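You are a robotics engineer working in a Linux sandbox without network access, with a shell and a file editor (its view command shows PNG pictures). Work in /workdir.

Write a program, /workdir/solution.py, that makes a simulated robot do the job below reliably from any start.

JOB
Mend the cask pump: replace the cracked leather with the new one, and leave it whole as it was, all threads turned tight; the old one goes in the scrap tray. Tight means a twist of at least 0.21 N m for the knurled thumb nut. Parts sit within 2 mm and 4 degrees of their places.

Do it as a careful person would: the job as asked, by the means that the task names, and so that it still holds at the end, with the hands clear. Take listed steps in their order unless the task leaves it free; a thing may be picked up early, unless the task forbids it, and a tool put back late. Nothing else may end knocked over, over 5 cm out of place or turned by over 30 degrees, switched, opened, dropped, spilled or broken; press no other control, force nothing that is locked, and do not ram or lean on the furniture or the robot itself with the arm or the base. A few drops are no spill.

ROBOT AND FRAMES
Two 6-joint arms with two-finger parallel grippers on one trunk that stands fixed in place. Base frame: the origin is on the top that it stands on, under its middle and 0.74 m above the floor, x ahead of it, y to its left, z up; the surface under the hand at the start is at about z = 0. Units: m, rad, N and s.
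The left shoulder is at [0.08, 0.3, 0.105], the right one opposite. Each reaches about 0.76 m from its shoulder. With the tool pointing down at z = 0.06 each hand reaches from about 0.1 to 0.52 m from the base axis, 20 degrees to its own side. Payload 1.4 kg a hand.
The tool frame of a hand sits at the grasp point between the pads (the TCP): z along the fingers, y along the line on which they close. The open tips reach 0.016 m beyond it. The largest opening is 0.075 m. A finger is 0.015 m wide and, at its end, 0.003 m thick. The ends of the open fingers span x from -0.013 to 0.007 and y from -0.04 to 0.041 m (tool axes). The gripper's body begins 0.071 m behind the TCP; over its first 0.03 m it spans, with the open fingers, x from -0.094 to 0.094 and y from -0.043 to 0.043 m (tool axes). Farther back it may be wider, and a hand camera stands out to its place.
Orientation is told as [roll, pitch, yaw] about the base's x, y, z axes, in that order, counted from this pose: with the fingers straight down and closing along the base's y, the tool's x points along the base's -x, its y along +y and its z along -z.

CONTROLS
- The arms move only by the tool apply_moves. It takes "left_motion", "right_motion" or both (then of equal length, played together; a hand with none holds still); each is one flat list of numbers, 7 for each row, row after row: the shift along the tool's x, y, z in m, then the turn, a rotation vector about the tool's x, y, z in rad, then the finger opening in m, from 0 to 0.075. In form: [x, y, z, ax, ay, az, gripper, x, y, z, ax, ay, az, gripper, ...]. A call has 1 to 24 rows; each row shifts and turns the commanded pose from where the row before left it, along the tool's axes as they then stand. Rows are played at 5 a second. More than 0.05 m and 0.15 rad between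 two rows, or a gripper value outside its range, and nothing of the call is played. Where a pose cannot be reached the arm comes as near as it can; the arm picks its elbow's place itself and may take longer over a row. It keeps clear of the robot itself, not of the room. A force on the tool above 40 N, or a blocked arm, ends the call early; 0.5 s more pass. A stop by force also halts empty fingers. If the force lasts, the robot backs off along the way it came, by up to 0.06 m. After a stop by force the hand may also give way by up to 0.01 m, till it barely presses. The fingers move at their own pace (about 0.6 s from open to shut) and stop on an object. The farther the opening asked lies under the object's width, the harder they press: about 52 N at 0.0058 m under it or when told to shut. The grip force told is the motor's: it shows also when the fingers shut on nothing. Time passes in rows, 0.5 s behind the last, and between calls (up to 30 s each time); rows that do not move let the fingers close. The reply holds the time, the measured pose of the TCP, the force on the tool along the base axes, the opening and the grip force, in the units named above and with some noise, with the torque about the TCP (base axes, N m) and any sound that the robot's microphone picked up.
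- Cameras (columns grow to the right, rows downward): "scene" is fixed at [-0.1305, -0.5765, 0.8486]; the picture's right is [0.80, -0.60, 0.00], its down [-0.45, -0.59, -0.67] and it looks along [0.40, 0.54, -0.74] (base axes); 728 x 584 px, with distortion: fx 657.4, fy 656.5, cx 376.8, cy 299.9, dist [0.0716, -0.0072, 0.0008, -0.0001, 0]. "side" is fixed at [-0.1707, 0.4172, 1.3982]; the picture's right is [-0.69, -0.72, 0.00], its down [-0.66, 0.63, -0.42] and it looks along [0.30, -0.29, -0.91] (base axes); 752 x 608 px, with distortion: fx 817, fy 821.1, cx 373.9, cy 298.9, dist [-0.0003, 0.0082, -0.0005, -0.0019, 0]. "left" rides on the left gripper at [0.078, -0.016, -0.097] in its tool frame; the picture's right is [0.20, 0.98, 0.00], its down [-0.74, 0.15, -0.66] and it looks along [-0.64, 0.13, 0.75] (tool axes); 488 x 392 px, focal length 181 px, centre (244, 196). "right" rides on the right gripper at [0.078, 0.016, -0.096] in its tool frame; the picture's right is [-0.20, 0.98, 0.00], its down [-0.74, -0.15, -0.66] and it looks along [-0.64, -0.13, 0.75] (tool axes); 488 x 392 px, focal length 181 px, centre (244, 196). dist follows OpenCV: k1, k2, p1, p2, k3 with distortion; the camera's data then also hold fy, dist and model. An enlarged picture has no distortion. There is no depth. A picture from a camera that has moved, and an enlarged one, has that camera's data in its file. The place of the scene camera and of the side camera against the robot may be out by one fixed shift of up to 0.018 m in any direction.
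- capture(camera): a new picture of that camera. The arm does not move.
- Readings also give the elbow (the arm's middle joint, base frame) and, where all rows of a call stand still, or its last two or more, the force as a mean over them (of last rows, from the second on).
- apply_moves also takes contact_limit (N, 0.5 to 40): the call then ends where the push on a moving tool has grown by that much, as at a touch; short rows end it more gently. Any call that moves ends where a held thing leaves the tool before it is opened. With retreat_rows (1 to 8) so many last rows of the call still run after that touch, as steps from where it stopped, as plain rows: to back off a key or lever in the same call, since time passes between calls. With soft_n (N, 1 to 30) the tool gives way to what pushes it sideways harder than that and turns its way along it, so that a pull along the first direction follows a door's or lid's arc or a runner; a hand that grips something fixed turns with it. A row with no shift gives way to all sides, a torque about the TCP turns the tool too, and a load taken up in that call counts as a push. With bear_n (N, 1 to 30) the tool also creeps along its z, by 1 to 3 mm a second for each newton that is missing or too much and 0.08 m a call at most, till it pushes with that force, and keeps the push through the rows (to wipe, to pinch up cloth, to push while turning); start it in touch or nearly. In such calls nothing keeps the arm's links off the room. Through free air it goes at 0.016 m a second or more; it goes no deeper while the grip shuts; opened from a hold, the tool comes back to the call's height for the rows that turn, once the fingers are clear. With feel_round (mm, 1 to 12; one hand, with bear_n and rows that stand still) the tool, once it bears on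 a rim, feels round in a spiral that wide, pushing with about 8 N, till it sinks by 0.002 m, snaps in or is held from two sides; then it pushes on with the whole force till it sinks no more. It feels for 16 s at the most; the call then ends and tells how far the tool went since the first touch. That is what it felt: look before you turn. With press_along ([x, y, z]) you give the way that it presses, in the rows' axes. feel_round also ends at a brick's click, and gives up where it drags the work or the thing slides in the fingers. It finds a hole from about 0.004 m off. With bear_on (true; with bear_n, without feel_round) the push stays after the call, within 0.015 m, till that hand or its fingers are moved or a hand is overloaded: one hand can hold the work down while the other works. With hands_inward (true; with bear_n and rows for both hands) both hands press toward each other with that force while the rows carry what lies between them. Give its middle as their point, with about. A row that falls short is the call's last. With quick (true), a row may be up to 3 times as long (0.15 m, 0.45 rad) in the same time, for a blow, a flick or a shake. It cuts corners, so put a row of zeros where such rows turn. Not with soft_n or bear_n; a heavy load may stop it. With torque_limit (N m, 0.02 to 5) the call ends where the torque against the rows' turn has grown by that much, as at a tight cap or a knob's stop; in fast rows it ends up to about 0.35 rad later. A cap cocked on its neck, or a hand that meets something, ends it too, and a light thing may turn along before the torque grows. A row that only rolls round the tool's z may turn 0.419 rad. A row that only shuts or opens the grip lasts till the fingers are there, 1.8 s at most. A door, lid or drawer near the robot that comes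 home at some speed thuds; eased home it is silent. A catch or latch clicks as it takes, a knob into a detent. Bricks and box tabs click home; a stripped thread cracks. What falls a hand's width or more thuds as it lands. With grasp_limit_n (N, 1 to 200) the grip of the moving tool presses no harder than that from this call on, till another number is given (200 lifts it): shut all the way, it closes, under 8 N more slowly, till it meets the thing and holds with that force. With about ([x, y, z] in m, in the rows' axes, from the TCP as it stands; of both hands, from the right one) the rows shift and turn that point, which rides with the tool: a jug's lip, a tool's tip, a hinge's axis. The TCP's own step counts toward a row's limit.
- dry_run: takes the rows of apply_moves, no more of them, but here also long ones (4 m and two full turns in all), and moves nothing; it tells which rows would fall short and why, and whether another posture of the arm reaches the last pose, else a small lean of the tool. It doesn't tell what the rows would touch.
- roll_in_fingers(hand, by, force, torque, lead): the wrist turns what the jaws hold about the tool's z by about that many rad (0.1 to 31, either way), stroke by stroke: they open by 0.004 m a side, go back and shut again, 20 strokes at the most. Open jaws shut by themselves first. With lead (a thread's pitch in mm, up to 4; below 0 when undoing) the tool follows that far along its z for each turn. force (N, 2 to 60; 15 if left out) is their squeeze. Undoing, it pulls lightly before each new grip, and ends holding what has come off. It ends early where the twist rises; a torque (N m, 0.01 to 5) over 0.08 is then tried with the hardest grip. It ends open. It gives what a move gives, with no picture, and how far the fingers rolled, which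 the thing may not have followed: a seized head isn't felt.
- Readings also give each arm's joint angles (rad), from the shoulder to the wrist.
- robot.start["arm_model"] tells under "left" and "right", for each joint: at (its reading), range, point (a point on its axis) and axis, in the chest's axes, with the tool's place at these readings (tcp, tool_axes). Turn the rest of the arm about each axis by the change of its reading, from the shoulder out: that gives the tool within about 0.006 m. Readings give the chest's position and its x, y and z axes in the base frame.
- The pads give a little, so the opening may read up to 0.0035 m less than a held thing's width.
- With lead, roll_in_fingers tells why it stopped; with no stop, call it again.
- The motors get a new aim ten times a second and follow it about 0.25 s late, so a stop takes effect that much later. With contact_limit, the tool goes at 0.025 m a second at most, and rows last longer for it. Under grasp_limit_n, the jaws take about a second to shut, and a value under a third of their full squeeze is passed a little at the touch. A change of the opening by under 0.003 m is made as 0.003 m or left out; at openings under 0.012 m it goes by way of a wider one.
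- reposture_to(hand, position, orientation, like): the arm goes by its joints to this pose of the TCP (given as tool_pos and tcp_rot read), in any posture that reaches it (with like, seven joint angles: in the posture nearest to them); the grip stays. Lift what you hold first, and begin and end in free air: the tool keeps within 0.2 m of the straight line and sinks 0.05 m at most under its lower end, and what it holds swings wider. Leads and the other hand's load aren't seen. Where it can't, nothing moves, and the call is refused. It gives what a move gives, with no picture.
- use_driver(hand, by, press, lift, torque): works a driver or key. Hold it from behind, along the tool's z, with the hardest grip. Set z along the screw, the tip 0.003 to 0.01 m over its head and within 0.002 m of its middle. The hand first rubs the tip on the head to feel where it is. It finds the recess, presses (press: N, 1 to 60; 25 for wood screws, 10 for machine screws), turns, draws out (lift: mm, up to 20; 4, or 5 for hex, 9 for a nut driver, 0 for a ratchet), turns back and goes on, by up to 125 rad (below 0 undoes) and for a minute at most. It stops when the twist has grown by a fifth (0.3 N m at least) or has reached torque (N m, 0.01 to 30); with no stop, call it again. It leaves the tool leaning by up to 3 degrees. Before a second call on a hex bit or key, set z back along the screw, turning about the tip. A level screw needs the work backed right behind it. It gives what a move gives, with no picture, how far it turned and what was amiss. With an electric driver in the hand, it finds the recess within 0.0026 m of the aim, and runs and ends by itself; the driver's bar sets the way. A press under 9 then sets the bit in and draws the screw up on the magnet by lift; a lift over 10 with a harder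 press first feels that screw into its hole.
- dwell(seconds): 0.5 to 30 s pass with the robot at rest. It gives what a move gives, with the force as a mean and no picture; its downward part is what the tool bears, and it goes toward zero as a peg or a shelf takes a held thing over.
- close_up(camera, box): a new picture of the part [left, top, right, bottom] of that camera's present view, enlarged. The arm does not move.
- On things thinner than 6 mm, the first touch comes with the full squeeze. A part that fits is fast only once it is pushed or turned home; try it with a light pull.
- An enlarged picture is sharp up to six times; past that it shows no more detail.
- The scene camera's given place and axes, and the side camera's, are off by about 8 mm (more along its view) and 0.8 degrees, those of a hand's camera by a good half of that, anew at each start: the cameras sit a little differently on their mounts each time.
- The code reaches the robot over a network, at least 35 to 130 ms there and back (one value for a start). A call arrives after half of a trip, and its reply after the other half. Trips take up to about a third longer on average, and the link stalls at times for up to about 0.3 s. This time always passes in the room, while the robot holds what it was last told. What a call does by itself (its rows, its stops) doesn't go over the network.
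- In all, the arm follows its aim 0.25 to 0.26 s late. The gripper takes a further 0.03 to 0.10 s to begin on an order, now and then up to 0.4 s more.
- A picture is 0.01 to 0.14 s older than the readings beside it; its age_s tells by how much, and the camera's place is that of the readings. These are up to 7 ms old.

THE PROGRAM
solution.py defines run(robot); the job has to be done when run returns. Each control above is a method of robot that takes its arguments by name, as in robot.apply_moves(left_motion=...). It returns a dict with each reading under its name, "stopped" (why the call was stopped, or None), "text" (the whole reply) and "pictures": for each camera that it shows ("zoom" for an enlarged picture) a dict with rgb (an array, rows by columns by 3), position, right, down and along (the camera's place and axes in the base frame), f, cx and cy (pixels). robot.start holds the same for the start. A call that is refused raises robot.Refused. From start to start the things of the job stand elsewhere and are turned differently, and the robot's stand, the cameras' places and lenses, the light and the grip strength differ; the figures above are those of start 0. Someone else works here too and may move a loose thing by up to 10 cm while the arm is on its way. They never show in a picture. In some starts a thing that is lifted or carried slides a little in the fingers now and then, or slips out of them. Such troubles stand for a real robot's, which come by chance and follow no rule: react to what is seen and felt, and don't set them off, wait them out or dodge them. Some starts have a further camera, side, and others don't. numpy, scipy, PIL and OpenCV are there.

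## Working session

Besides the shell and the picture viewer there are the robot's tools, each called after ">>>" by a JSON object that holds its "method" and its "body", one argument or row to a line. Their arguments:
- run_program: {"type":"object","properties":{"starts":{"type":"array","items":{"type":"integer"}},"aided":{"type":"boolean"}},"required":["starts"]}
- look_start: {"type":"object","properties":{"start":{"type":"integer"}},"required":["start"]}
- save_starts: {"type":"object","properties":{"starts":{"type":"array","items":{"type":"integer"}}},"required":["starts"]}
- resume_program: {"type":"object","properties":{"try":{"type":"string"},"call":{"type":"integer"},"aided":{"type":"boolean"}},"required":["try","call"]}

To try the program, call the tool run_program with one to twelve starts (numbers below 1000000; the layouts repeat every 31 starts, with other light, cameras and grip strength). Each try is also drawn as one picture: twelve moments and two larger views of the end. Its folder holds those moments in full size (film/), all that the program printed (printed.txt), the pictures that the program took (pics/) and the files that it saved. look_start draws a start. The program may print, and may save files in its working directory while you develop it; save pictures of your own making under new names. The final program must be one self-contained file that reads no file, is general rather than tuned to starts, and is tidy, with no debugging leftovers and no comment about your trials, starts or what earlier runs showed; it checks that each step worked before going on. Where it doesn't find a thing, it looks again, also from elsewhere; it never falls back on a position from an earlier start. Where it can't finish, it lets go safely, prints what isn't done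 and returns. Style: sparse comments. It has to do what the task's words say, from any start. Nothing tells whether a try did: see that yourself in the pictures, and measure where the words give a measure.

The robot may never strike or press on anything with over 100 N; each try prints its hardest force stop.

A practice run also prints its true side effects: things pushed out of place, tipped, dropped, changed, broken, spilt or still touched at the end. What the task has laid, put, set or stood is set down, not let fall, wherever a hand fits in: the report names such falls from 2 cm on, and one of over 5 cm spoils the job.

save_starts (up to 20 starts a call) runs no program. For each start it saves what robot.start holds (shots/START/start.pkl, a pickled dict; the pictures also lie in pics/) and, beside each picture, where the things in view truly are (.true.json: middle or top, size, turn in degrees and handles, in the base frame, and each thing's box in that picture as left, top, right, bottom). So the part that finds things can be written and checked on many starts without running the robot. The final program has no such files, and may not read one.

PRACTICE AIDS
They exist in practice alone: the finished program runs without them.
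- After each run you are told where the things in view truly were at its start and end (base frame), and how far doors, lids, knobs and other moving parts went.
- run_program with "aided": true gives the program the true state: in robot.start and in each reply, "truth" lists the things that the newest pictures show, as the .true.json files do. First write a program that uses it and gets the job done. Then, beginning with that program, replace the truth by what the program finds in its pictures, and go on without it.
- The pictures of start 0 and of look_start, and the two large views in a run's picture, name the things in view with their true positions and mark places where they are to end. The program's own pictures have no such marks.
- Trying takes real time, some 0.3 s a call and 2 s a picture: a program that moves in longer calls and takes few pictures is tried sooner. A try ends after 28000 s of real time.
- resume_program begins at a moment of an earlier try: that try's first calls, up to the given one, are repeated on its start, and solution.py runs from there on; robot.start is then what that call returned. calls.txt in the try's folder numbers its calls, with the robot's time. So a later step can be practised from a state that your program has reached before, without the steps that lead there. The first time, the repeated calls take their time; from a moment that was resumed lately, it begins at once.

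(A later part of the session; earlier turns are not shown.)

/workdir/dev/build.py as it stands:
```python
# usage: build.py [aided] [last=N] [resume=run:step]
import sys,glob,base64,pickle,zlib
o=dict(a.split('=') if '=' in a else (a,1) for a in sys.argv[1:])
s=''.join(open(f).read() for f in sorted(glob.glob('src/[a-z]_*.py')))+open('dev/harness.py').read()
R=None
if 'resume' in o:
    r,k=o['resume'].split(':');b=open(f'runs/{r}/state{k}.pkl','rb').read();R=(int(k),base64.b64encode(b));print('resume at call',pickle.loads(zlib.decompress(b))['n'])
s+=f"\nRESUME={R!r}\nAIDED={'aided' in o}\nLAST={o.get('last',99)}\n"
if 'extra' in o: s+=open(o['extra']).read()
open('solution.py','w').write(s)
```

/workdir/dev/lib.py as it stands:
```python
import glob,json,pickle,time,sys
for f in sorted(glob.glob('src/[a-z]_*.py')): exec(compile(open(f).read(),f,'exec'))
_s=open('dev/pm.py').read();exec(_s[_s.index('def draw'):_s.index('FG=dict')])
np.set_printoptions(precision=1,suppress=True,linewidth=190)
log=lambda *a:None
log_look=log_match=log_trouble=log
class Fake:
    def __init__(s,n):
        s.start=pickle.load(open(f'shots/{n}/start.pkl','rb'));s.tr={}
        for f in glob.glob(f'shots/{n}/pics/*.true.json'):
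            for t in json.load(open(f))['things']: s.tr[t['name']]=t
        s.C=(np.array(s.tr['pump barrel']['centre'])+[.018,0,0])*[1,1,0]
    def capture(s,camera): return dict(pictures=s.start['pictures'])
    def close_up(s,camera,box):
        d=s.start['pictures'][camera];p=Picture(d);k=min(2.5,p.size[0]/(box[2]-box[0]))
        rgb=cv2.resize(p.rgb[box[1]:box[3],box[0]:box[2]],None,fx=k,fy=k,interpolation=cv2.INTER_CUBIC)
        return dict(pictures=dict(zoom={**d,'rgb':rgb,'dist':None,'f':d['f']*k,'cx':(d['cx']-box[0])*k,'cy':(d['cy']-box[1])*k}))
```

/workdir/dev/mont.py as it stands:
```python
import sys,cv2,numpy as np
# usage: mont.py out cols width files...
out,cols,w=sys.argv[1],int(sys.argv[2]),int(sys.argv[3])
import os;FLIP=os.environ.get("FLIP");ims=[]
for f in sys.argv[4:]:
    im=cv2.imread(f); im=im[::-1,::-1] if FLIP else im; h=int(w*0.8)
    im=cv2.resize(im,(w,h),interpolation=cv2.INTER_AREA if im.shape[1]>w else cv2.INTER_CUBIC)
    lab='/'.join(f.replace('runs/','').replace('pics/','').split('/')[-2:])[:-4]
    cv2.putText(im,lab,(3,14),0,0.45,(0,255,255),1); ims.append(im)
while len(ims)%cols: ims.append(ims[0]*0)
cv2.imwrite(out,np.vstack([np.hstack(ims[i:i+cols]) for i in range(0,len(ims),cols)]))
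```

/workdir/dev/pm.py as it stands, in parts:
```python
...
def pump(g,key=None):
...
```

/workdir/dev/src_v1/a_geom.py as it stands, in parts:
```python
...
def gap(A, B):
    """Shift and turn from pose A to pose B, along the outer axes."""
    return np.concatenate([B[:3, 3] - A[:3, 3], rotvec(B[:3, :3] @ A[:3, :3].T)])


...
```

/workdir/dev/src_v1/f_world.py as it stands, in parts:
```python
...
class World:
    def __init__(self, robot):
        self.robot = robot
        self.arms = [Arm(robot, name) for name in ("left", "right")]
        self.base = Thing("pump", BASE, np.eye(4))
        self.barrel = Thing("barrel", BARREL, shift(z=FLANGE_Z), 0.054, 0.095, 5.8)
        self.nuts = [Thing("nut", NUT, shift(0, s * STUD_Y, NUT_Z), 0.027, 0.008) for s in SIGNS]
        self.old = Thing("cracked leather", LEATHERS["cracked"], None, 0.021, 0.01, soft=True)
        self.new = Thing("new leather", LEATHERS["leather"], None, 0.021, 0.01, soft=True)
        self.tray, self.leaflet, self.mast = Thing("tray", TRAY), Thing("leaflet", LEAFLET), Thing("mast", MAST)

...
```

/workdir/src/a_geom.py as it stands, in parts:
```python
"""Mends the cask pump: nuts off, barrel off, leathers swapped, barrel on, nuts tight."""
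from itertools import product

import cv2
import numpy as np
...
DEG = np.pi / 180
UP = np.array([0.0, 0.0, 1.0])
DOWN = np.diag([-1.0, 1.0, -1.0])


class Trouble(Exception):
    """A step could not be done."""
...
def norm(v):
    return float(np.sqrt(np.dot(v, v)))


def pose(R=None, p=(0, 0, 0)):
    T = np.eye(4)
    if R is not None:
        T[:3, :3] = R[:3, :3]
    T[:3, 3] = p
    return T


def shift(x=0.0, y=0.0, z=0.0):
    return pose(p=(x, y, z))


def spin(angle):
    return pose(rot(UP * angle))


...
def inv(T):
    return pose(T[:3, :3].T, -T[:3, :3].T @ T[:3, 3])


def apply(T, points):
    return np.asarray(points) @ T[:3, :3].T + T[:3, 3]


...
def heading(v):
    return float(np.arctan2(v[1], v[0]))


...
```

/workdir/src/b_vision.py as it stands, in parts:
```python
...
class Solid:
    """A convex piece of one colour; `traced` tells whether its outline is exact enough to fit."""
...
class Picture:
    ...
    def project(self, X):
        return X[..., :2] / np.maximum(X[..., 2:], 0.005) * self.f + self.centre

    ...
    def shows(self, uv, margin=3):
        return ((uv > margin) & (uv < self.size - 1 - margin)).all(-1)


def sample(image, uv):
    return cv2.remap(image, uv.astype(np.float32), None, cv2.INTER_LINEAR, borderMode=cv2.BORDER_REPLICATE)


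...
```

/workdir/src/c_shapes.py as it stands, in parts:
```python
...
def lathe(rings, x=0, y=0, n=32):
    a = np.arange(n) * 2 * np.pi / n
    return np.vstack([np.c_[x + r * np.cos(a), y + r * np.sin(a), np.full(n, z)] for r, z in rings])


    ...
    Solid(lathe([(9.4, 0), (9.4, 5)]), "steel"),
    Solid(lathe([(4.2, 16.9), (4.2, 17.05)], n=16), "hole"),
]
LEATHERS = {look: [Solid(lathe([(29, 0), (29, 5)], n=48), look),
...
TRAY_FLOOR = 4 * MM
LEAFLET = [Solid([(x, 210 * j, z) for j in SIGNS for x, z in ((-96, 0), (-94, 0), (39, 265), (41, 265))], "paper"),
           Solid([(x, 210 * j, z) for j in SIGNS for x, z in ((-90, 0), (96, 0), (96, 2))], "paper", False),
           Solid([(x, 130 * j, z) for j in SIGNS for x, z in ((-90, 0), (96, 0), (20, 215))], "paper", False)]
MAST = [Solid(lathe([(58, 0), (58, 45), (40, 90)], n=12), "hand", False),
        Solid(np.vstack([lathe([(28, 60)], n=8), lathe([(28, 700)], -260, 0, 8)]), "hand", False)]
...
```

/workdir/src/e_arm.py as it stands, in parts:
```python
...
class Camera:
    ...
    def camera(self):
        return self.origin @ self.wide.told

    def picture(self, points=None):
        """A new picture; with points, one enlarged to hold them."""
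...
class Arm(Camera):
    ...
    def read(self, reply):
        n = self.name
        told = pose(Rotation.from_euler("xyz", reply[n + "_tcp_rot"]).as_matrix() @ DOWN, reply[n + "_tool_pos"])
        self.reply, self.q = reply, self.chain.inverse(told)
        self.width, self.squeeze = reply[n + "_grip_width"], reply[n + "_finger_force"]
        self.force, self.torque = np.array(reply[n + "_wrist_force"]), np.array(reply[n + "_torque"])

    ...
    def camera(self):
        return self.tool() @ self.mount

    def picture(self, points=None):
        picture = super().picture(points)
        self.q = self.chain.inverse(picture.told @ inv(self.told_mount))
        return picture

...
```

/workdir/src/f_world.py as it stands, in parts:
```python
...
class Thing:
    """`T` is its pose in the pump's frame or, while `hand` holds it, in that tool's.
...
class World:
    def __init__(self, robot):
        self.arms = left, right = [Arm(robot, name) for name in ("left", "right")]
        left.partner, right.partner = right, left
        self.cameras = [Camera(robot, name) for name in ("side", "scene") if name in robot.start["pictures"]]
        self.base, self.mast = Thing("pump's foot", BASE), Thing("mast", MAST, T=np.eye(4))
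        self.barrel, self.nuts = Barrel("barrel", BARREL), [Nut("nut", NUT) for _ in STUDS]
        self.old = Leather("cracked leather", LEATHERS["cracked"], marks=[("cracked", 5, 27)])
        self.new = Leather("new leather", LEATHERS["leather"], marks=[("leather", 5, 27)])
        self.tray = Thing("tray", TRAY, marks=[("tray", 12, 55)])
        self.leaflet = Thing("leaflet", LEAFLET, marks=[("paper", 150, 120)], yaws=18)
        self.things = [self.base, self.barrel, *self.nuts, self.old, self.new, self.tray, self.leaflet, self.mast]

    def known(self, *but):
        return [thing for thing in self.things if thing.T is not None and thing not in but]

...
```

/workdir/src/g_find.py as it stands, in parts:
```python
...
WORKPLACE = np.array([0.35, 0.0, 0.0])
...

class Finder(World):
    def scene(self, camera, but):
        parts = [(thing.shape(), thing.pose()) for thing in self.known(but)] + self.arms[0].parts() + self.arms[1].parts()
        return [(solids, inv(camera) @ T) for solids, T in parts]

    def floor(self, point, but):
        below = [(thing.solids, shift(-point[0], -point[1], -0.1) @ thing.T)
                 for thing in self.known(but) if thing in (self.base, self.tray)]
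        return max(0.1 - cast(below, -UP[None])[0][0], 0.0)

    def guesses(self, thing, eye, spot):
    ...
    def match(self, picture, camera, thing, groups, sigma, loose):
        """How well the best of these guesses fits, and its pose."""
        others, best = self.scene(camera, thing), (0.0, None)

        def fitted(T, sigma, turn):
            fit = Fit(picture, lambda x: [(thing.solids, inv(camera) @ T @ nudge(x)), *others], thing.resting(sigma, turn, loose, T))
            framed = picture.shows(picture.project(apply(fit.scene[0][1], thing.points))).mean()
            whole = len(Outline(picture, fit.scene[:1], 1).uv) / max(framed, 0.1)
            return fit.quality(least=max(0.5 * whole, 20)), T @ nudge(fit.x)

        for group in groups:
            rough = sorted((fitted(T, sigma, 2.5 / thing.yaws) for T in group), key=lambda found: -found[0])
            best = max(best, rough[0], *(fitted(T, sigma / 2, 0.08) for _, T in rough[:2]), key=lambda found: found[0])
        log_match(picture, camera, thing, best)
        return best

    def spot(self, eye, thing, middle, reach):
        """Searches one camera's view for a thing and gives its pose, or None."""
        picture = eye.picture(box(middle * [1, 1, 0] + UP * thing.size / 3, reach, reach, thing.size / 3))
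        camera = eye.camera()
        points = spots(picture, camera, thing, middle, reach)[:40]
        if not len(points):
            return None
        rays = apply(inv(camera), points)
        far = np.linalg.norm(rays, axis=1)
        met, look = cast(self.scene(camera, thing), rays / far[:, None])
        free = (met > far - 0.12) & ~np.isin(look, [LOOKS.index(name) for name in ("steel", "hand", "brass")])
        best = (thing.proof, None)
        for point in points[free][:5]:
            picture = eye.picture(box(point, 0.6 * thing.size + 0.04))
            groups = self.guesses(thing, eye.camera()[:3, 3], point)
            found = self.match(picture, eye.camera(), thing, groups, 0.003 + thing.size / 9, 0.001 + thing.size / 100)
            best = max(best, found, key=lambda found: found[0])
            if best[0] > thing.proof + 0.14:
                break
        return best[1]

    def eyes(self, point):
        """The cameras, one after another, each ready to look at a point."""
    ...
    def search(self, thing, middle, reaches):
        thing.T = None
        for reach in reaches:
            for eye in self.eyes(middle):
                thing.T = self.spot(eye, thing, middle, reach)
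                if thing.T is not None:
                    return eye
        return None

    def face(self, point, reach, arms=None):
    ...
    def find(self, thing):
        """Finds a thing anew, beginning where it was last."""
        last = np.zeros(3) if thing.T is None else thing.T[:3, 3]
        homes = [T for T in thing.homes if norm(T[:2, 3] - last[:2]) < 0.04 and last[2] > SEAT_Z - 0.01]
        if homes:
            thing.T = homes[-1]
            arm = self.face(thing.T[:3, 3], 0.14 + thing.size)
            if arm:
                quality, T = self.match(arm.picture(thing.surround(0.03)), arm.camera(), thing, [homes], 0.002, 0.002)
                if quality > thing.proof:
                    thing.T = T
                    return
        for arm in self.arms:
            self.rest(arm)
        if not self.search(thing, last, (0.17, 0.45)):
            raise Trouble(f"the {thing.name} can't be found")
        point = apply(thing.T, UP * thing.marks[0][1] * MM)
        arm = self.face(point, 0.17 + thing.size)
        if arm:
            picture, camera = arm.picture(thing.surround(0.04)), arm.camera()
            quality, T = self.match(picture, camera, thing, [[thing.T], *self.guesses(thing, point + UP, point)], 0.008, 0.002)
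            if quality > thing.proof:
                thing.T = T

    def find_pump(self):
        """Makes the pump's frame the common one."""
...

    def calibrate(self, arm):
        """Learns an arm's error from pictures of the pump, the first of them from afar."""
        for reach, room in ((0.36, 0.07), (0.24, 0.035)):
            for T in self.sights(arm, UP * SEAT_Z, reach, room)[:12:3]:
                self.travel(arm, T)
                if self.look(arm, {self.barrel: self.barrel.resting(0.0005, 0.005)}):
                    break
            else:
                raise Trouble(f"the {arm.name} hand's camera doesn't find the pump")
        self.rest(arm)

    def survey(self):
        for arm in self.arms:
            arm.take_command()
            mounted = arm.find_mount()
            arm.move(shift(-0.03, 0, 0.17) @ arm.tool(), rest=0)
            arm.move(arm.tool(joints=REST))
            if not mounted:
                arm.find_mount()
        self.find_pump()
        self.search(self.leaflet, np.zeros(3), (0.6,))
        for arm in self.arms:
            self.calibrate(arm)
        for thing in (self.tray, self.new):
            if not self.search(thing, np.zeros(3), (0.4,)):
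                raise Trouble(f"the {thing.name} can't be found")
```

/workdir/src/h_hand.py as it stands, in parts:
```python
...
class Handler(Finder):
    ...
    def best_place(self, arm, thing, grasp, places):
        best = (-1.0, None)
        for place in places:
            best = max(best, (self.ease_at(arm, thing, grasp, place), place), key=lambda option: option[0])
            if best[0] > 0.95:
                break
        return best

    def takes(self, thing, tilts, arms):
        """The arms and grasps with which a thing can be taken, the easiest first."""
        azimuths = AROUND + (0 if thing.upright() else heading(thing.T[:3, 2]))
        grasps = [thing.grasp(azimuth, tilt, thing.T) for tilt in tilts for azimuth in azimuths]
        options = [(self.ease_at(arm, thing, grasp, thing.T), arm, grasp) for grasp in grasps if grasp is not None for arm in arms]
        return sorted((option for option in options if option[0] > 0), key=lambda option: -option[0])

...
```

View /tmp/a.png

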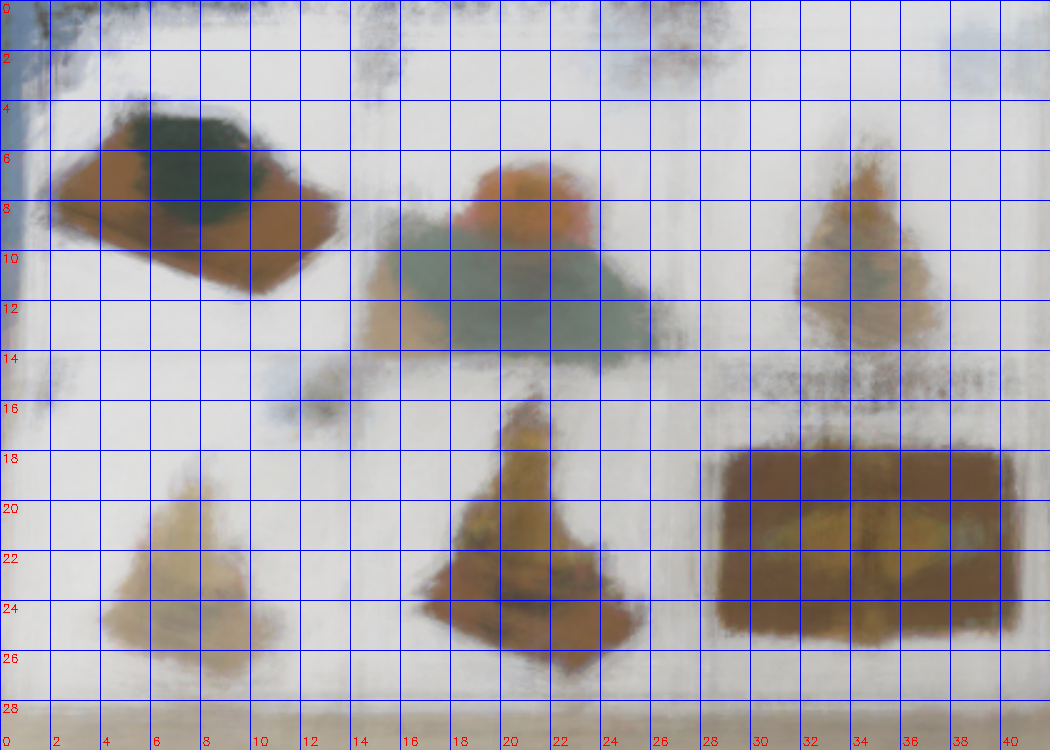

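```bash
cd /workdir && python - <<'E'
import re
p='src/c_shapes.py';s=open(p).read()
s=s.replace('''MAST = [''','''# The figures printed on the leaflet, by their corners in cm from its top left.
FIGURES = [[(2, 8), (6, 4), (13, 8), (10, 12)], [(15, 14), (15, 9), (22, 6), (26, 14)], [(32, 13), (35, 6), (37, 13)],
           [(4, 25), (8, 19), (11, 26)], [(17, 24), (21, 16), (25, 26)], [(29, 18), (40, 18), (40, 25), (29, 25)]]
MAST = [''')
s=s.replace('''(39, 265), (41, 265))], "paper"),''','''(39, 265), (41, 265))], "paper", False),''')
open(p,'w').write(s)
p='src/g_find.py';s=open(p).read()
s=s.replace('''

class Finder(World):''','''

def match_leaflet(picture, camera):
    """How well the leaflet's figures show at its likeliest pose in the base frame, and that pose."""
    pairs = []
    for corners in FIGURES:
        for a, b in zip(np.array(corners), np.roll(corners, -1, 0)):
            out = 1.2 * (b - a)[::-1] * [1, -1] / norm(b - a)
            pairs += [(p + out, p - out) for p in np.linspace(a, b, int(norm(b - a) / 2) + 2)[1:-1]]
    column, row = np.round(pairs).astype(int).T[..., None]
    y, up = np.meshgrid(np.linspace(1, -1, 201), np.linspace(1, 0, 31))
    strip, slide, best = np.stack([-0.096 + 0.135 * up, y, 0.265 * up], -1), np.arange(159), (0.0, None)
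    blue = np.log(cv2.GaussianBlur(picture.smooth[..., 2], (0, 0), 1.5) + 14)
    for yaw, x in product(np.arange(-42, 43, 6) * DEG, np.arange(0.1, 0.9, 0.01)):
        uv = picture.project(apply(inv(camera) @ spin(yaw) @ shift(x), strip))
        outer, inner = (sample(blue, np.clip(uv, -9, 9999)) * picture.shows(uv))[row, column + slide]
        score = (np.clip((outer - inner) / 0.25, -1, 1) * (outer * inner > 0)).mean(0)
        best = max(best, (score.max(), spin(yaw) @ shift(x, 0.79 - 0.01 * score.argmax())), key=first)
    return best


class Finder(World):''')
open(p,'w').write(s)
p='src/a_geom.py';s=open(p).read()
s=s.replace('''from itertools import product
''','''from itertools import product
from operator import itemgetter
''').replace('''DOWN = np.diag([-1.0, 1.0, -1.0])
''','''DOWN = np.diag([-1.0, 1.0, -1.0])
first = itemgetter(0)
''')
open(p,'w').write(s)
E
grep -n "first\b" src/*.py | grep -v '"""' | cut -c1-170
cat > dev/t18.py <<'E'
exec(open('dev/lib.py').read())
for s in range(31):
    r=Fake(s);t=r.tr['leaflet'];o=str(s)
    for cam in r.start['pictures']:
        p=Picture(r.start['pictures'][cam]);t0=time.time();q,T=match_leaflet(p,p.told)
        o+=f" | {cam} {q:.2f} {np.round((T[:2,3]-t['centre'][:2])*1000)} {heading(T[:3,0])/DEG-t['yaw']-90:.0f}"
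    print(o,round(time.time()-t0,1))
E
OMP_NUM_THREADS=1 python dev/t18.py
```

```text
src/a_geom.py:17:first = itemgetter(0)
src/b_vision.py:29:        _, first, face = np.unique(np.round(hull.equations, 5) + 0.0, axis=0,
src/b_vision.py:31:        self.planes, face = hull.equations[first], face.ravel()
src/e_arm.py:138:        for first in range(0, len(rows), 24):
src/e_arm.py:139:            options[self.name + "_motion"] = np.ravel(rows[first:first + 24]).tolist()
src/g_find.py:46:        best = max(best, (score.max(), spin(yaw) @ shift(x, 0.79 - 0.01 * score.argmax())), key=first)
src/g_find.py:169:        first = self.search(pump, WORKPLACE, (0.4,))
src/g_find.py:170:        if not first:
src/g_find.py:172:        seen = {eye: self.spot(eye, pump, pump.T[:3, 3], 0.3) for eye in self.cameras if eye is not first}
src/i_job.py:24:            options += [((last - first) * np.cbrt(min(eases[first:last + 1])), arm, tilt, azimuths[first], azimuths[last])
src/i_job.py:25:                        for last in range(len(azimuths)) for first in range(last - 3)]
0 | scene 0.73 [ 5. 43.] 4 | right 0.35 [  65. -598.] -38 | left 0.40 [-10.  11.] -2 | side 0.80 [-9.  1.] -2 0.7
1 | scene 0.57 [ 3. -7.] 1 | right 0.33 [ -62. -708.] -35 | left 0.40 [-87.   1.] 25 | side 0.56 [1. 2.] 1 0.7
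2 | scene 0.46 [26. -3.] 4 | right 0.35 [  71. -561.] 40 | left 0.45 [  1. -10.] -2 | side 0.80 [-5.  3.] -2 0.7
3 | scene 0.58 [ -7. -50.] 1 | right 0.40 [ 165. -771.] 19 | left 0.40 [-21. -11.] 1 | side 0.93 [17. 13.] 1 0.7
4 | scene 0.79 [ 5. 11.] -2 | right 0.35 [ 249. -563.] 4 | left 0.51 [-25.  11.] -2 | side 0.62 [-5.  1.] -2 0.7
5 | scene 0.53 [-11.  -1.] 1 | right 0.31 [  80. -672.] -47 | left 0.43 [  5. -28.] 1 | side 0.40 [-223. -394.] -53 0.7
6 | scene 0.66 [  4. -21.] 0 | right 0.34 [ 100. -879.] 42 | left 0.58 [ -6. -31.] 0 | side 0.88 [-16.  -1.] 0 0.7
7 | scene 0.52 [6. 8.] -1 | right 0.38 [ 220. -759.] 5 | left 0.50 [-13.  -5.] -1 | side 0.63 [-22. -16.] -1 0.7
8 | scene 0.74 [30. 40.] 2 | right 0.37 [ 312. -495.] 20 | left 0.38 [-23.  36.] 14 | side 0.64 [ 1. -5.] 2 0.7
9 | scene 0.74 [  0. -16.] 1 | right 0.32 [   3. -655.] -47 | left 0.41 [ 65. 143.] -23 | side 0.81 [-4.  3.] 1 0.7
10 | scene 0.43 [-76.  27.] 39 | right 0.40 [ 182. -652.] 33 | left 0.48 [ 38. -13.] -27 | side 0.82 [-22.  30.] 3 0.7
11 | scene 0.48 [ 10. -16.] -3 | right 0.34 [  82. -574.] 33 | left 0.35 [-102.   66.] -3 | side 0.74 [-6.  0.] 3 0.7
12 | scene 0.89 [ 3. -4.] 1 | right 0.30 [ 546. -821.] 37 | left 0.35 [  93. -243.] 1 | side 0.88 [-16.   2.] 1 0.7
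13 | scene 0.85 [-5. -0.] 3 | right 0.36 [ 101. -730.] 39 | left 0.35 [1. 4.] -9 | side 0.58 [-5. -0.] 3 0.7
14 | scene 0.66 [-13. -12.] 1 | right 0.34 [  89. -765.] -29 | left 0.38 [ 294. -231.] 37 | side 0.62 [-3. -2.] 1 0.7
15 | scene 0.67 [-37.  -1.] -2 | right 0.35 [ 260. -666.] 16 | left 0.40 [-16.   6.] -2 | side 0.74 [ 2. -6.] -2 0.7
16 | scene 0.49 [-1. -3.] 0 | right 0.33 [ 324. -770.] 12 | left 0.46 [-38.  16.] 6 | side 0.88 [-0.  7.] 0 0.7
17 | scene 0.46 [-37.  -6.] 12 | right 0.35 [  51. -682.] -42 | left 0.42 [-18. -30.] 0 | side 0.80 [5. 6.] 0 0.7
18 | scene 0.54 [17.  6.] 0 | right 0.38 [  82. -721.] 12 | left 0.41 [24. 10.] 18 | side 0.85 [-3.  4.] 0 0.7
19 | scene 0.63 [-38. -28.] 0 | right 0.34 [  74. -471.] 18 | left 0.34 [143. 389.] -24 | side 0.55 [12. 12.] 0 0.7
20 | scene 0.67 [-24. -24.] 3 | right 0.37 [  -1. -617.] -3 | left 0.45 [24. -6.] -15 | side 0.60 [13. -5.] -3 0.6
21 | scene 0.63 [ 18. -22.] 3 | right 0.33 [ -11. -616.] -15 | left 0.56 [-24.   4.] 3 | side 0.70 [ 6. -3.] 3 0.6
22 | scene 0.91 [-23. -18.] 1 | right 0.31 [-169. -330.] 7 | left 0.38 [-20. 237.] 1 | side 0.74 [-7.  9.] 1 0.7
23 | scene 0.46 [   3. -519.] -19 | right 0.30 [ 387. -496.] -13 | left 0.47 [30. -1.] -7 | side 0.79 [ 3. -8.] -1 0.6
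24 | scene 0.74 [ 4. -6.] 0 | right 0.36 [  24. -535.] 12 | left 0.39 [-16.  20.] 6 | side 0.63 [-6. -4.] 0 0.6
25 | scene 0.54 [19. 34.] -4 | right 0.35 [ 271. -721.] 38 | left 0.40 [263.  42.] 2 | side 0.55 [ 8. -6.] 2 0.7
26 | scene 0.67 [-2.  4.] 2 | right 0.32 [ 352. -699.] 14 | left 0.48 [-12.  -6.] 2 | side 0.51 [-2.  4.] 2 0.7
27 | scene 0.53 [33. 43.] 8 | right 0.31 [  50. -558.] 14 | left 0.53 [-12.  -5.] -10 | side 0.58 [-11.  15.] 2 0.6
28 | scene 0.56 [-18. -19.] -4 | right 0.35 [ -12. -653.] -22 | left 0.36 [ -40. -132.] 32 | side 0.90 [-5. 14.] 2 0.6
29 | scene 0.54 [-13.   3.] 0 | right 0.38 [ 157. -590.] 6 | left 0.47 [-21. -18.] 0 | side 0.77 [ 8. -5.] 0 0.6
30 | scene 0.50 [-2. -6.] 0 | right 0.36 [  20. -772.] 42 | left 0.48 [-34. -23.] 0 | side 0.69 [-11.   5.] 0 0.6
```

```bash
cd /workdir && python - <<'E'
import re,glob
for p in glob.glob('src/*.py'):
    s=open(p).read()
    s=s.replace('first = itemgetter(0)','SCORE = itemgetter(0)').replace('key=first)','key=SCORE)')
    s=s.replace('key=lambda found: found[0]','key=SCORE').replace('key=lambda option: option[0]','key=SCORE')
    s=s.replace('key=lambda found: -found[0]','key=SCORE, reverse=True').replace('key=lambda option: -option[0]','key=SCORE, reverse=True')
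    open(p,'w').write(s)
p='src/g_find.py';s=open(p).read()
s=s.replace('''"""Searches one camera's view for a thing and gives its pose, or None."""''','''"""Searches one camera's view for a thing; gives how well it fits, and its pose or None."""''')
s=s.replace('''        if not len(points):
            return None
''','''        best = (thing.proof, None)
        if not len(points):
            return best
''').replace('''        best = (thing.proof, None)
        for point in points[free]''','''        for point in points[free]''').replace('''                break
        return best[1]
''','''                break
        return best
''')
s=s.replace('''                thing.T = self.spot(eye, thing, middle, reach)
                if thing.T is not None:
                    return eye
        return None
''','''                thing.T = self.spot(eye, thing, middle, reach)[1]
                if thing.T is not None:
                    return
        raise Trouble(f"the {thing.name} can't be found")
''')
s=s.replace('''        if not self.search(thing, last, (0.17, 0.45)):
            raise Trouble(f"the {thing.name} can't be found")
''','''        self.search(thing, last, (0.17, 0.45))
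''')
a=s.index('        first = self.search(pump');b=s.index('    def calibrate')
s=s[:a]+'''        seen = {eye: self.spot(eye, pump, WORKPLACE, 0.4) for eye in self.cameras}
        pump.T = max(seen.values(), key=SCORE)[1]
        if pump.T is None:
            self.search(pump, WORKPLACE, (0.4,))
        for eye in self.cameras + self.arms:
            T = seen.get(eye, (0, None))[1]
            T = pump.T if T is None or norm(gap(T, pump.T)) > 0.15 else T
            eye.origin = inv(shift(*T[:3, 3]) @ spin(heading(T[:3, 0])))
        for thing in self.known():
            thing.T = self.arms[0].origin @ thing.T
        for thing, T in parts:
            thing.T = T

    def find_leaflet(self):
        found = [match_leaflet(eye.picture(), inv(self.mast.T) @ eye.camera()) for eye in self.cameras + self.arms]
        quality, T = max(found, key=SCORE)
        log("leaflet", [(round(float(q), 2), T[:2, 3] * 1000, round(heading(T[:3, 0]) / DEG)) for q, T in found], [t["centre"] for t in SPY.start.get("truth", []) if t["name"] == "leaflet"])
        if quality > 0.45:
            self.leaflet.T = self.mast.T @ T

'''+s[b:]
s=s.replace('''        self.find_pump()
        self.search(self.leaflet, np.zeros(3), (0.6,))
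        for arm in self.arms:
            self.calibrate(arm)
        for thing in (self.tray, self.new):
            if not self.search(thing, np.zeros(3), (0.4,)):
                raise Trouble(f"the {thing.name} can't be found")
''','''        self.find_leaflet()
        self.find_pump()
        for arm in self.arms:
            self.calibrate(arm)
        self.find_leaflet()
        for thing in (self.tray, self.new):
            self.search(thing, np.zeros(3), (0.4,))
''')
open(p,'w').write(s)
p='src/f_world.py';s=open(p).read()
s=s.replace('''Thing("leaflet", LEAFLET, marks=[("paper", 150, 120)], yaws=18)''','''Thing("leaflet", LEAFLET)''')
open(p,'w').write(s)
p='src/c_shapes.py';s=open(p).read()
s=s.replace('''    Solid(lathe([(4.2, 16.9), (4.2, 17.05)], n=16), "hole"),
''','''    *(Solid(lathe([(4.2, z - 0.05), (4.2, z + 0.05)], n=16), "hole") for z in (0, 17)),
''')
open(p,'w').write(s)
E
python dev/build.py last=0
```

```text
(no output)
```

>>> {"method": "run_program", "body": {
  "starts": [15],
  "aided": true
}}

```text
start 15: the program ran to its end; ended at 51 s after 34 calls; force stops 0; side effects: none; picture: runs/027_start15/film.png
truly, at the start (base frame, m): new leather middle [0.215, 0.193, 0.01], turned -82.0 degrees; pump barrel middle [0.289, 0.05, 0.151], turned -90.0 degrees; knurled thumb nut middle [0.307, 0.114, 0.089], turned -90.0 degrees; knurled thumb nut middle [0.307, -0.014, 0.089], turned -90.0 degrees; scrap top [0.267, -0.22, 0.004], turned -90.0 degrees; leaflet middle [0.522, 0.403, 0.133], turned -94.0 degrees; scrap tray middle [0.267, -0.22, 0.011], turned -90.0 degrees
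truly, at the end (base frame, m): new leather middle [0.215, 0.193, 0.01], turned -82.0 degrees; pump barrel middle [0.289, 0.05, 0.151], turned -90.0 degrees; knurled thumb nut middle [0.307, 0.114, 0.089], turned -90.0 degrees; knurled thumb nut middle [0.307, -0.014, 0.089], turned -90.0 degrees; scrap top [0.267, -0.22, 0.004], turned -90.0 degrees; scrap tray middle [0.267, -0.22, 0.011], turned -90.0 degrees; leaflet middle [0.522, 0.403, 0.133], turned -94.0 degrees
ALL DONE
```

```bash
cd /workdir && cat runs/027_start15/log.txt; python dev/mont.py /tmp/a.jpg 4 420 runs/027_start15/*.jpg; ls runs/027_start15
```

```text
[0 0s] STEP 0 survey cpu 1
[12 14s] leaflet [(0.81, array([525.5, 407.3]), -6), (0.85, array([495.6, 410.4]), -6), (0.73, array([504.5, 399.5]), -6), (0.27, array([ 834.9, -188.3]), -6)] [[0.522, 0.403, 0.133]]
[14 14s] match pump from [-105.4  243.2 1093.7] q0.91 at [313.7  51.5  13.1] lean 0 yaw -0 
[16 14s] match pump from [ -80.3 -364.   959.4] q0.91 at [291.2  65.   -4.6] lean 1 yaw 0 
[18 26s] look l OK q0.96/138 [7.4 9.2 5.6]  | barrel q0.99/88 d[-0.  -0.  -0.  -0.  -0.   0.1] at[-0. -0. 75.] lean 0.0 err[ 0.3 -0.   0. ] true tilt 0
[20 30s] look l OK q0.95/108 [ 0.1 -2.5  2.9]  | barrel q0.97/124 d[-0.   0.  -0.  -0.   0.1  0.3] at[-0.1 -0.  75. ] lean 0.0 err[ 0.3 -0.   0. ] true tilt 0
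[23 38s] look r OK q0.92/116 [ 5.3 -6.2 -4. ]  | barrel q0.96/83 d[-0.1  0.  -0.   0.1 -0.  -0.1] at[-0.1 -0.  75. ] lean 0.0 err[ 0.2 -0.   0. ] true tilt 0
[25 42s] look r OK q0.93/153 [-0.  -0.6  1.7]  | barrel q0.89/132 d[ 0.  -0.1 -0.   0.1  0.  -0.4] at[-0.1 -0.1 75. ] lean 0.0 err[ 0.2 -0.1  0. ] true tilt 0
[30 47s] leaflet [(0.8, array([525.5, 407.3]), -6), (0.85, array([524.4, 397.4]), -6), (0.73, array([515.5, 408.4]), -6), (0.26, array([ 340., -400.]), 0)] [[0.522, 0.403, 0.133]]
[32 47s] match tray from [-420.2  189.3 1080.6] q0.96 at [ -39.2 -271.2   -2. ] lean 1 yaw 0  err[ 0.9 -1.4 -2. ] true tilt 0
[34 47s] match new leather from [-420.2  189.3 1080.6] q0.99 at [-91.6 143.1  -0.5] lean 0 yaw 1  err[ 0.4  0.1 -0.7] true tilt 0
[34 47s] ALL DONE
calls.txt
film
film.png
fit0018.jpg
fit0020.jpg
fit0023.jpg
fit0025.jpg
log.txt
match0014.jpg
match0016.jpg
match0032.jpg
match0034.jpg
pics
printed.txt
solution.py
state1.pkl
```

View /tmp/a.jpg

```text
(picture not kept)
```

```bash
cd /workdir && python - <<'E'
p='src/g_find.py';s=open(p).read()
s=s.replace("eye.origin = inv(shift(*T[:3, 3]) @ spin(heading(T[:3, 0])))","eye.origin = inv(shift(*T[:2 if eye in self.arms else 3, 3]) @ spin(heading(T[:3, 0])))")
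open(p,'w').write(s)
E
python dev/build.py
```

```text
(no output)
```

>>> {"method": "run_program", "body": {
  "starts": [15],
  "aided": true
}}

```text
start 15: the program crashed; ended at 1208 s after 834 calls; force stops 0; side effects: none; picture: runs/028_start15/film.png
truly, at the start (base frame, m): new leather middle [0.215, 0.193, 0.01], turned -82.0 degrees; pump barrel middle [0.289, 0.05, 0.151], turned -90.0 degrees; knurled thumb nut middle [0.307, 0.114, 0.089], turned -90.0 degrees; knurled thumb nut middle [0.307, -0.014, 0.089], turned -90.0 degrees; scrap top [0.267, -0.22, 0.004], turned -90.0 degrees; leaflet middle [0.522, 0.403, 0.133], turned -94.0 degrees; scrap tray middle [0.267, -0.22, 0.011], turned -90.0 degrees
truly, at the end (base frame, m): 
Held up: no hand can take the cracked leather.
Held up: the nut slipped out.
Held up: the nut can't be found.
Traceback (most recent call last):
  File "solution.py", line 1727, in run
    log('STEP',k,step.__name__,f'cpu {time.process_time():.0f}');job.persist(step) if k else step()
                                                                 ~~~~~~~~~~~^^^^^^
  File "solution.py", line 1654, in persist
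    return step()
  File "solution.py", line 1618, in put_on_nuts
    if not (thread.on_stud() and thread.idle and thread.height() < 1.5 * MM):
            ~~~~~~~~~~~~~~^^
  File "solution.py", line 1412, in on_stud
    return self.nut.over_pump() and norm(gap(self.stud, self.nut.pose())[:2]) < 0.004
           ~~~~~~~~~~~~~~~~~~^^
  File "solution.py", line 755, in over_pump
    return self.pose()[2, 3] > SEAT_Z - 0.01
           ~~~~~~~~~~~^^^^^^
TypeError: 'NoneType' object is not subscriptable
```

```bash
cd /workdir && cat > dev/lg.sh <<'E'
#!/bin/bash
# brief log: lg.sh run [from to]
d=$(ls -d runs/$1*|head -1)
awk -v a=${2:-0} -v b=${3:-99999} '{n=substr($1,2)+0; if(n>=a&&n<=b)print}' $d/log.txt | sed -E 's/ +/ /g; s/\[ /[/g; s/ \]/]/g; s/-0\. /0 /g; s/\. / /g; s/\.\]/]/g; s/true tilt/tt/'
E
chmod +x dev/lg.sh; dev/lg.sh 028 34 | grep -v " turn \|look . OK" | cut -c1-200; dev/lg.sh 028 34 90 | cut -c1-200
```

```text
[34 45s] match new leather from [-420.2 189.3 1080.6] q0.99 at [-91.7 143.1 -0.4] lean 0 yaw -2 err[0.4 0.1 -0.7] tt 0
[34 45s] STEP 1 take_off_nuts cpu 15
[34 45s] strokes left 45 -100 -40 11.3
[368 510s] pull 1.0 [3.9 -2.7 -11]
[377 523s] pull 6.1 [-0.3 0.5 -2.1]
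[381 532s] look l FAIL q0.85/128 [-0.2 -0.3 -0.3] | nut q0.35/19 d[0 0.1 -0.3 3.5 -0.4 0] at[-135.8 -10 9.6] lean 1.1 err[0.3 -1.1 1.1] tt 1
[382 532s] look l FAIL q0.84/129 [-0.3 -0.3 -0.6] | nut q0.00/13 d[0 0 0.3 2.5 -0.5 0] at[-135.4 -9.6 9.6] lean 1.0 err[0.7 -0.8 1.1] tt 1
[387 537s] lowered nut [-0.1 -1.2 0.1 -0.5 0.1 -0.7] [-2.3 1.9 5.3]
[387 537s] lowered nut [-0.1 -1.2 0.1 -0.5 0.1 -0.7] [-2.3 1.9 5.3]
[393 543s] strokes right 45 40 120 14.4
[620 887s] pull 2.0 [-2.8 1.7 -8.8]
[628 899s] pull 5.5 [-0.6 -0.7 -2]
[634 909s] lowered nut [1.7 1.4 -1.1 4.5 -4.4 -2.8] [0.2 -0.9 2.9]
[634 909s] lowered nut [1.7 1.4 -1.1 4.5 -4.4 -2.8] [0.2 -0.9 2.9]
[638 912s] STEP 2 take_off_barrel cpu 31
[638 912s] take barrel right 1.0 60 55
[656 938s] lowered barrel [6.2 0.3 1.6 2.3 -14.6 -4.8] [0 -0.3 -1.4]
[656 938s] lowered barrel [6.2 0.3 1.6 2.3 -14.6 -4.8] [0 -0.3 -1.4]
[662 944s] STEP 3 scrap_old cpu 32
[665 949s] match tray from [-420.2 189.3 1080.6] q0.98 at [-39.2 -271.2 -2] lean 1 yaw 0 err[0.9 -1.4 -2] tt 0
[668 957s] match tray from [-134.2 8 96.4] q0.93 at [-39.7 -271.9 0.7] lean 0 yaw 180 err[0.4 -1.9 0.7] tt 0
[668 957s] TROUBLE no hand can take the cracked leather ['persist:1654', 'scrap_old:1573', 'take:1268', 'hand_over:1313']
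[672 967s] match tray from [-420.2 189.3 1080.6] q0.96 at [-39.3 -271.2 -2.1] lean 1 yaw -180 err[0.9 -1.4 -2.1] tt 0
[675 976s] match tray from [-204.1 -27.1 96.4] q0.90 at [-38.5 -274.9 0.1] lean 0 yaw -180 err[1.6 -4.9 0.1] tt 0
[675 976s] take cracked leather right 0.91 90 40
[698 1016s] lowered cracked leather [-0.6 0 -0.2 -0.2 5.1 -2.5] [-1.1 0 4.2]
[698 1016s] lowered cracked leather [-0.6 0 -0.2 -0.2 5.1 -2.5] [-1.1 0 4.2]
[703 1021s] STEP 4 seat_new cpu 43
[703 1021s] take new leather left 0.95 -88 30
[724 1056s] lowered new leather [-0.2 0.1 -1.4 2.4 2.8 -2.3] [0.5 1.7 6.6]
[724 1056s] lowered new leather [-0.2 0.1 -1.4 2.4 2.8 -2.3] [0.5 1.7 6.6]
[729 1061s] STEP 5 refit_barrel cpu 44
[731 1063s] match new leather from [-11.7 167.8 174] q0.93 at [0 0.3 69.8] lean 0 yaw 1 err[-0.1 -0.7 -0.4] tt 0
[731 1063s] take barrel left 0.77 -24 65
[755 1099s] above [-1.7 -1.1 -0.6 -0.1 2.5 -7.1] [0.2 -0.8 -4.1]
[760 1103s] above [0.2 0 0.3 0.6 -0.9 0.5] [0.3 -0.6 -5.4]
[761 1107s] lowered barrel [0.5 -0.7 -0.3 -4.7 -1.4 -2] [-1.6 1.5 -1.8]
[761 1107s] lowered barrel [0.5 -0.7 -0.3 -4.7 -1.4 -2] [-1.6 1.5 -1.8]
[766 1112s] STEP 6 put_on_nuts cpu 46
[766 1112s] strokes left 45 -105 -40 11.1
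[766 1112s] take nut left 1.0 -170 45
[781 1140s] STOP left stopped in row 8 (left hand): the held thing left the tool; the commanded pose is now the measured one []
[782 1141s] TROUBLE the nut slipped out ['persist:1654', 'put_on_nuts:1619', 'run_down:1504', 'set_on:1487', 'hover:1319', 'travel:920', 'follow:675', 'send:649', 'lose:657']
[788 1150s] match nut from [-420.2 189.3 1080.6] q0.49 at [-40.2 -19.4 44.6] lean 90 yaw 153 
[789 1150s] match nut from [-420.2 189.3 1080.6] q0.50 at [-258.6 168.4 13.8] lean 89 yaw -85 
[790 1150s] match nut from [-420.2 189.3 1080.6] q0.61 at [-166.3 -53.2 17] lean 166 yaw 179 
[791 1150s] match nut from [-420.2 189.3 1080.6] q0.48 at [-229.2 151.4 14.2] lean 91 yaw -90 
[792 1150s] match nut none
[794 1150s] match nut from [-373.7 -427.1 963.9] q0.34 at [-25.4 -40 43.3] lean 89 yaw 57 
[795 1150s] match nut none
[796 1150s] match nut from [-373.7 -427.1 963.9] q0.39 at [-281.6 160.1 13.3] lean 87 yaw -0 
[797 1150s] match nut from [-373.7 -427.1 963.9] q0.21 at [-347.3 69 13.9] lean 90 yaw 36 
[798 1150s] match nut from [-373.7 -427.1 963.9] q0.55 at [-164.7 -52.9 17] lean 178 yaw 179 
[800 1150s] match nut from [-373.7 -427.1 963.9] q0.31 at [-45.3 -8.2 43.8] lean 91 yaw -173 
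[801 1150s] match nut none
[802 1150s] match nut from [-373.7 -427.1 963.9] q0.40 at [-281.6 160 13.2] lean 87 yaw -0 
[803 1150s] match nut from [-373.7 -427.1 963.9] q0.25 at [-337.3 64.5 13.9] lean 90 yaw 174 
[804 1150s] match nut from [-373.7 -427.1 963.9] q0.55 at [-164.7 -52.9 17] lean 178 yaw 180 
[806 1150s] match nut from [-373.7 -427.1 963.9] q0.36 at [-22.3 -41.9 43.1] lean 88 yaw 64 
[807 1150s] match nut none
[808 1150s] match nut from [-373.7 -427.1 963.9] q0.39 at [-281.7 160.1 13.1] lean 86 yaw -0 
[809 1150s] match nut from [-373.7 -427.1 963.9] q0.23 at [-346.8 68.8 13.5] lean 88 yaw 33 
[810 1150s] match nut from [-373.7 -427.1 963.9] q0.58 at [-164.7 -52.9 17] lean 178 yaw 180 
[812 1150s] match nut from [-420.2 189.3 1080.6] q0.46 at [-27.2 -32 44.2] lean 87 yaw 62 
[813 1150s] match nut from [-420.2 189.3 1080.6] q0.55 at [-523.9 -357 13.8] lean 90 yaw -53 
[814 1150s] match nut from [-420.2 189.3 1080.6] q0.50 at [-27.6 -245.5 17.3] lean 90 yaw 169 
[815 1150s] match nut from [-420.2 189.3 1080.6] q0.03 at [-430 -415.4 13.9] lean 90 yaw 178 
[816 1150s] match nut from [-420.2 189.3 1080.6] q0.24 at [-525.6 -349.1 12.6] lean 86 yaw -100 
[818 1150s] match nut none
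[819 1150s] match nut none
[820 1150s] match nut from [-373.7 -427.1 963.9] q0.51 at [-585.5 435.3 13] lean 87 yaw -127 
[821 1150s] match nut from [-373.7 -427.1 963.9] q0.37 at [-305.2 -222.8 13.7] lean 89 yaw 115 
[822 1150s] match nut from [-373.7 -427.1 963.9] q0.44 at [233.7 -374 13.6] lean 89 yaw 87 
[824 1150s] match nut none
[825 1150s] match nut none
[826 1150s] match nut from [-373.7 -427.1 963.9] q0.56 at [-590.4 415.2 6.3] lean 47 yaw 97 
[827 1150s] match nut from [-373.7 -427.1 963.9] q0.34 at [-305.7 -223 13.6] lean 88 yaw 113 
[828 1150s] match nut from [-373.7 -427.1 963.9] q0.26 at [240 -362.4 7.1] lean 48 yaw -91 
[830 1150s] match nut none
[831 1150s] match nut none
[832 1150s] match nut from [-373.7 -427.1 963.9] q0.54 at [-585.4 434.9 12.5] lean 85 yaw -143 
[833 1150s] match nut from [-373.7 -427.1 963.9] q0.39 at [-305.3 -222.9 13.7] lean 89 yaw 114 
[834 1150s] match nut from [-373.7 -427.1 963.9] q0.29 at [234.7 -356.8 14.2] lean 92 yaw 86 
[834 1150s] TROUBLE the nut can't be found ['persist:1653', 'find:1113', 'search:1085']
[34 45s] match new leather from [-420.2 189.3 1080.6] q0.99 at [-91.7 143.1 -0.4] lean 0 yaw -2 err[0.4 0.1 -0.7] tt 0
[34 45s] STEP 1 take_off_nuts cpu 15
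[34 45s] strokes left 45 -100 -40 11.3
[36 57s] look l OK q0.97/185 [0.9 -0.1 0.2] 
[39 59s] look l OK q0.94/252 [1.3 -0.1 1] | nut q0.97/65 d[0 0 -0.1 0.1 -0.7 0.1] at[0 64 79.9] lean 0.0 err[-0.1 0 -0.6] tt 0
[46 68s] turn 60 59 twist -0.08 [1.4 -0.1 0.5] [1.6 0.1 0.4] h 0.17 0.14
[50 74s] look l OK q0.96/249 [-0.5 0.1 -0.6] | nut q0.97/61 d[0 0 0 -0.3 0.4 0.1] at[0 64 80.2] lean 0.0 err[0 0 -0.3] tt 0
[54 80s] turn 60 118 twist -0.1 [1.3 0.8 0.4] [1.7 0.5 0.5] h 0.37 0.37
[59 87s] look l OK q0.95/253 [0.3 0 -0] | nut q0.98/64 d[0 0 0 -0.4 0.1 0.1] at[0 64 80.3] lean 0.0 err[0 0 -0.2] tt 0
[65 95s] turn 60 177 twist -0.03 [1 0.4 1] [1.4 0 -0.1] h 0.56 0.54
[69 101s] look l OK q0.95/255 [0 -0.1 0] | nut q0.97/63 d[0 0 0 -0.6 -0.1 0.1] at[0 64 80.5] lean 0.0 err[0 0 0] tt 0
[76 110s] turn 60 236 twist -0.06 [0.9 0.2 0.9] [2.6 0.2 0.2] h 0.75 0.73
[80 115s] look l OK q0.97/253 [0.4 -0.2 0.2] | nut q0.95/63 d[0 0 0 -0.6 0.1 0.1] at[0 64 80.7] lean 0.0 err[0 0 0.2] tt 0
[86 123s] turn 60 295 twist -0.08 [0.9 0 1.5] [3 -0.5 0.4] h 0.95 0.95
[90 129s] look l OK q0.97/245 [-0.5 0.1 -0.1] | nut q1.00/60 d[0 0 0 -0.5 0.1 0] at[0 64 81] lean 0.0 err[0 0 -0.5] tt 0
```

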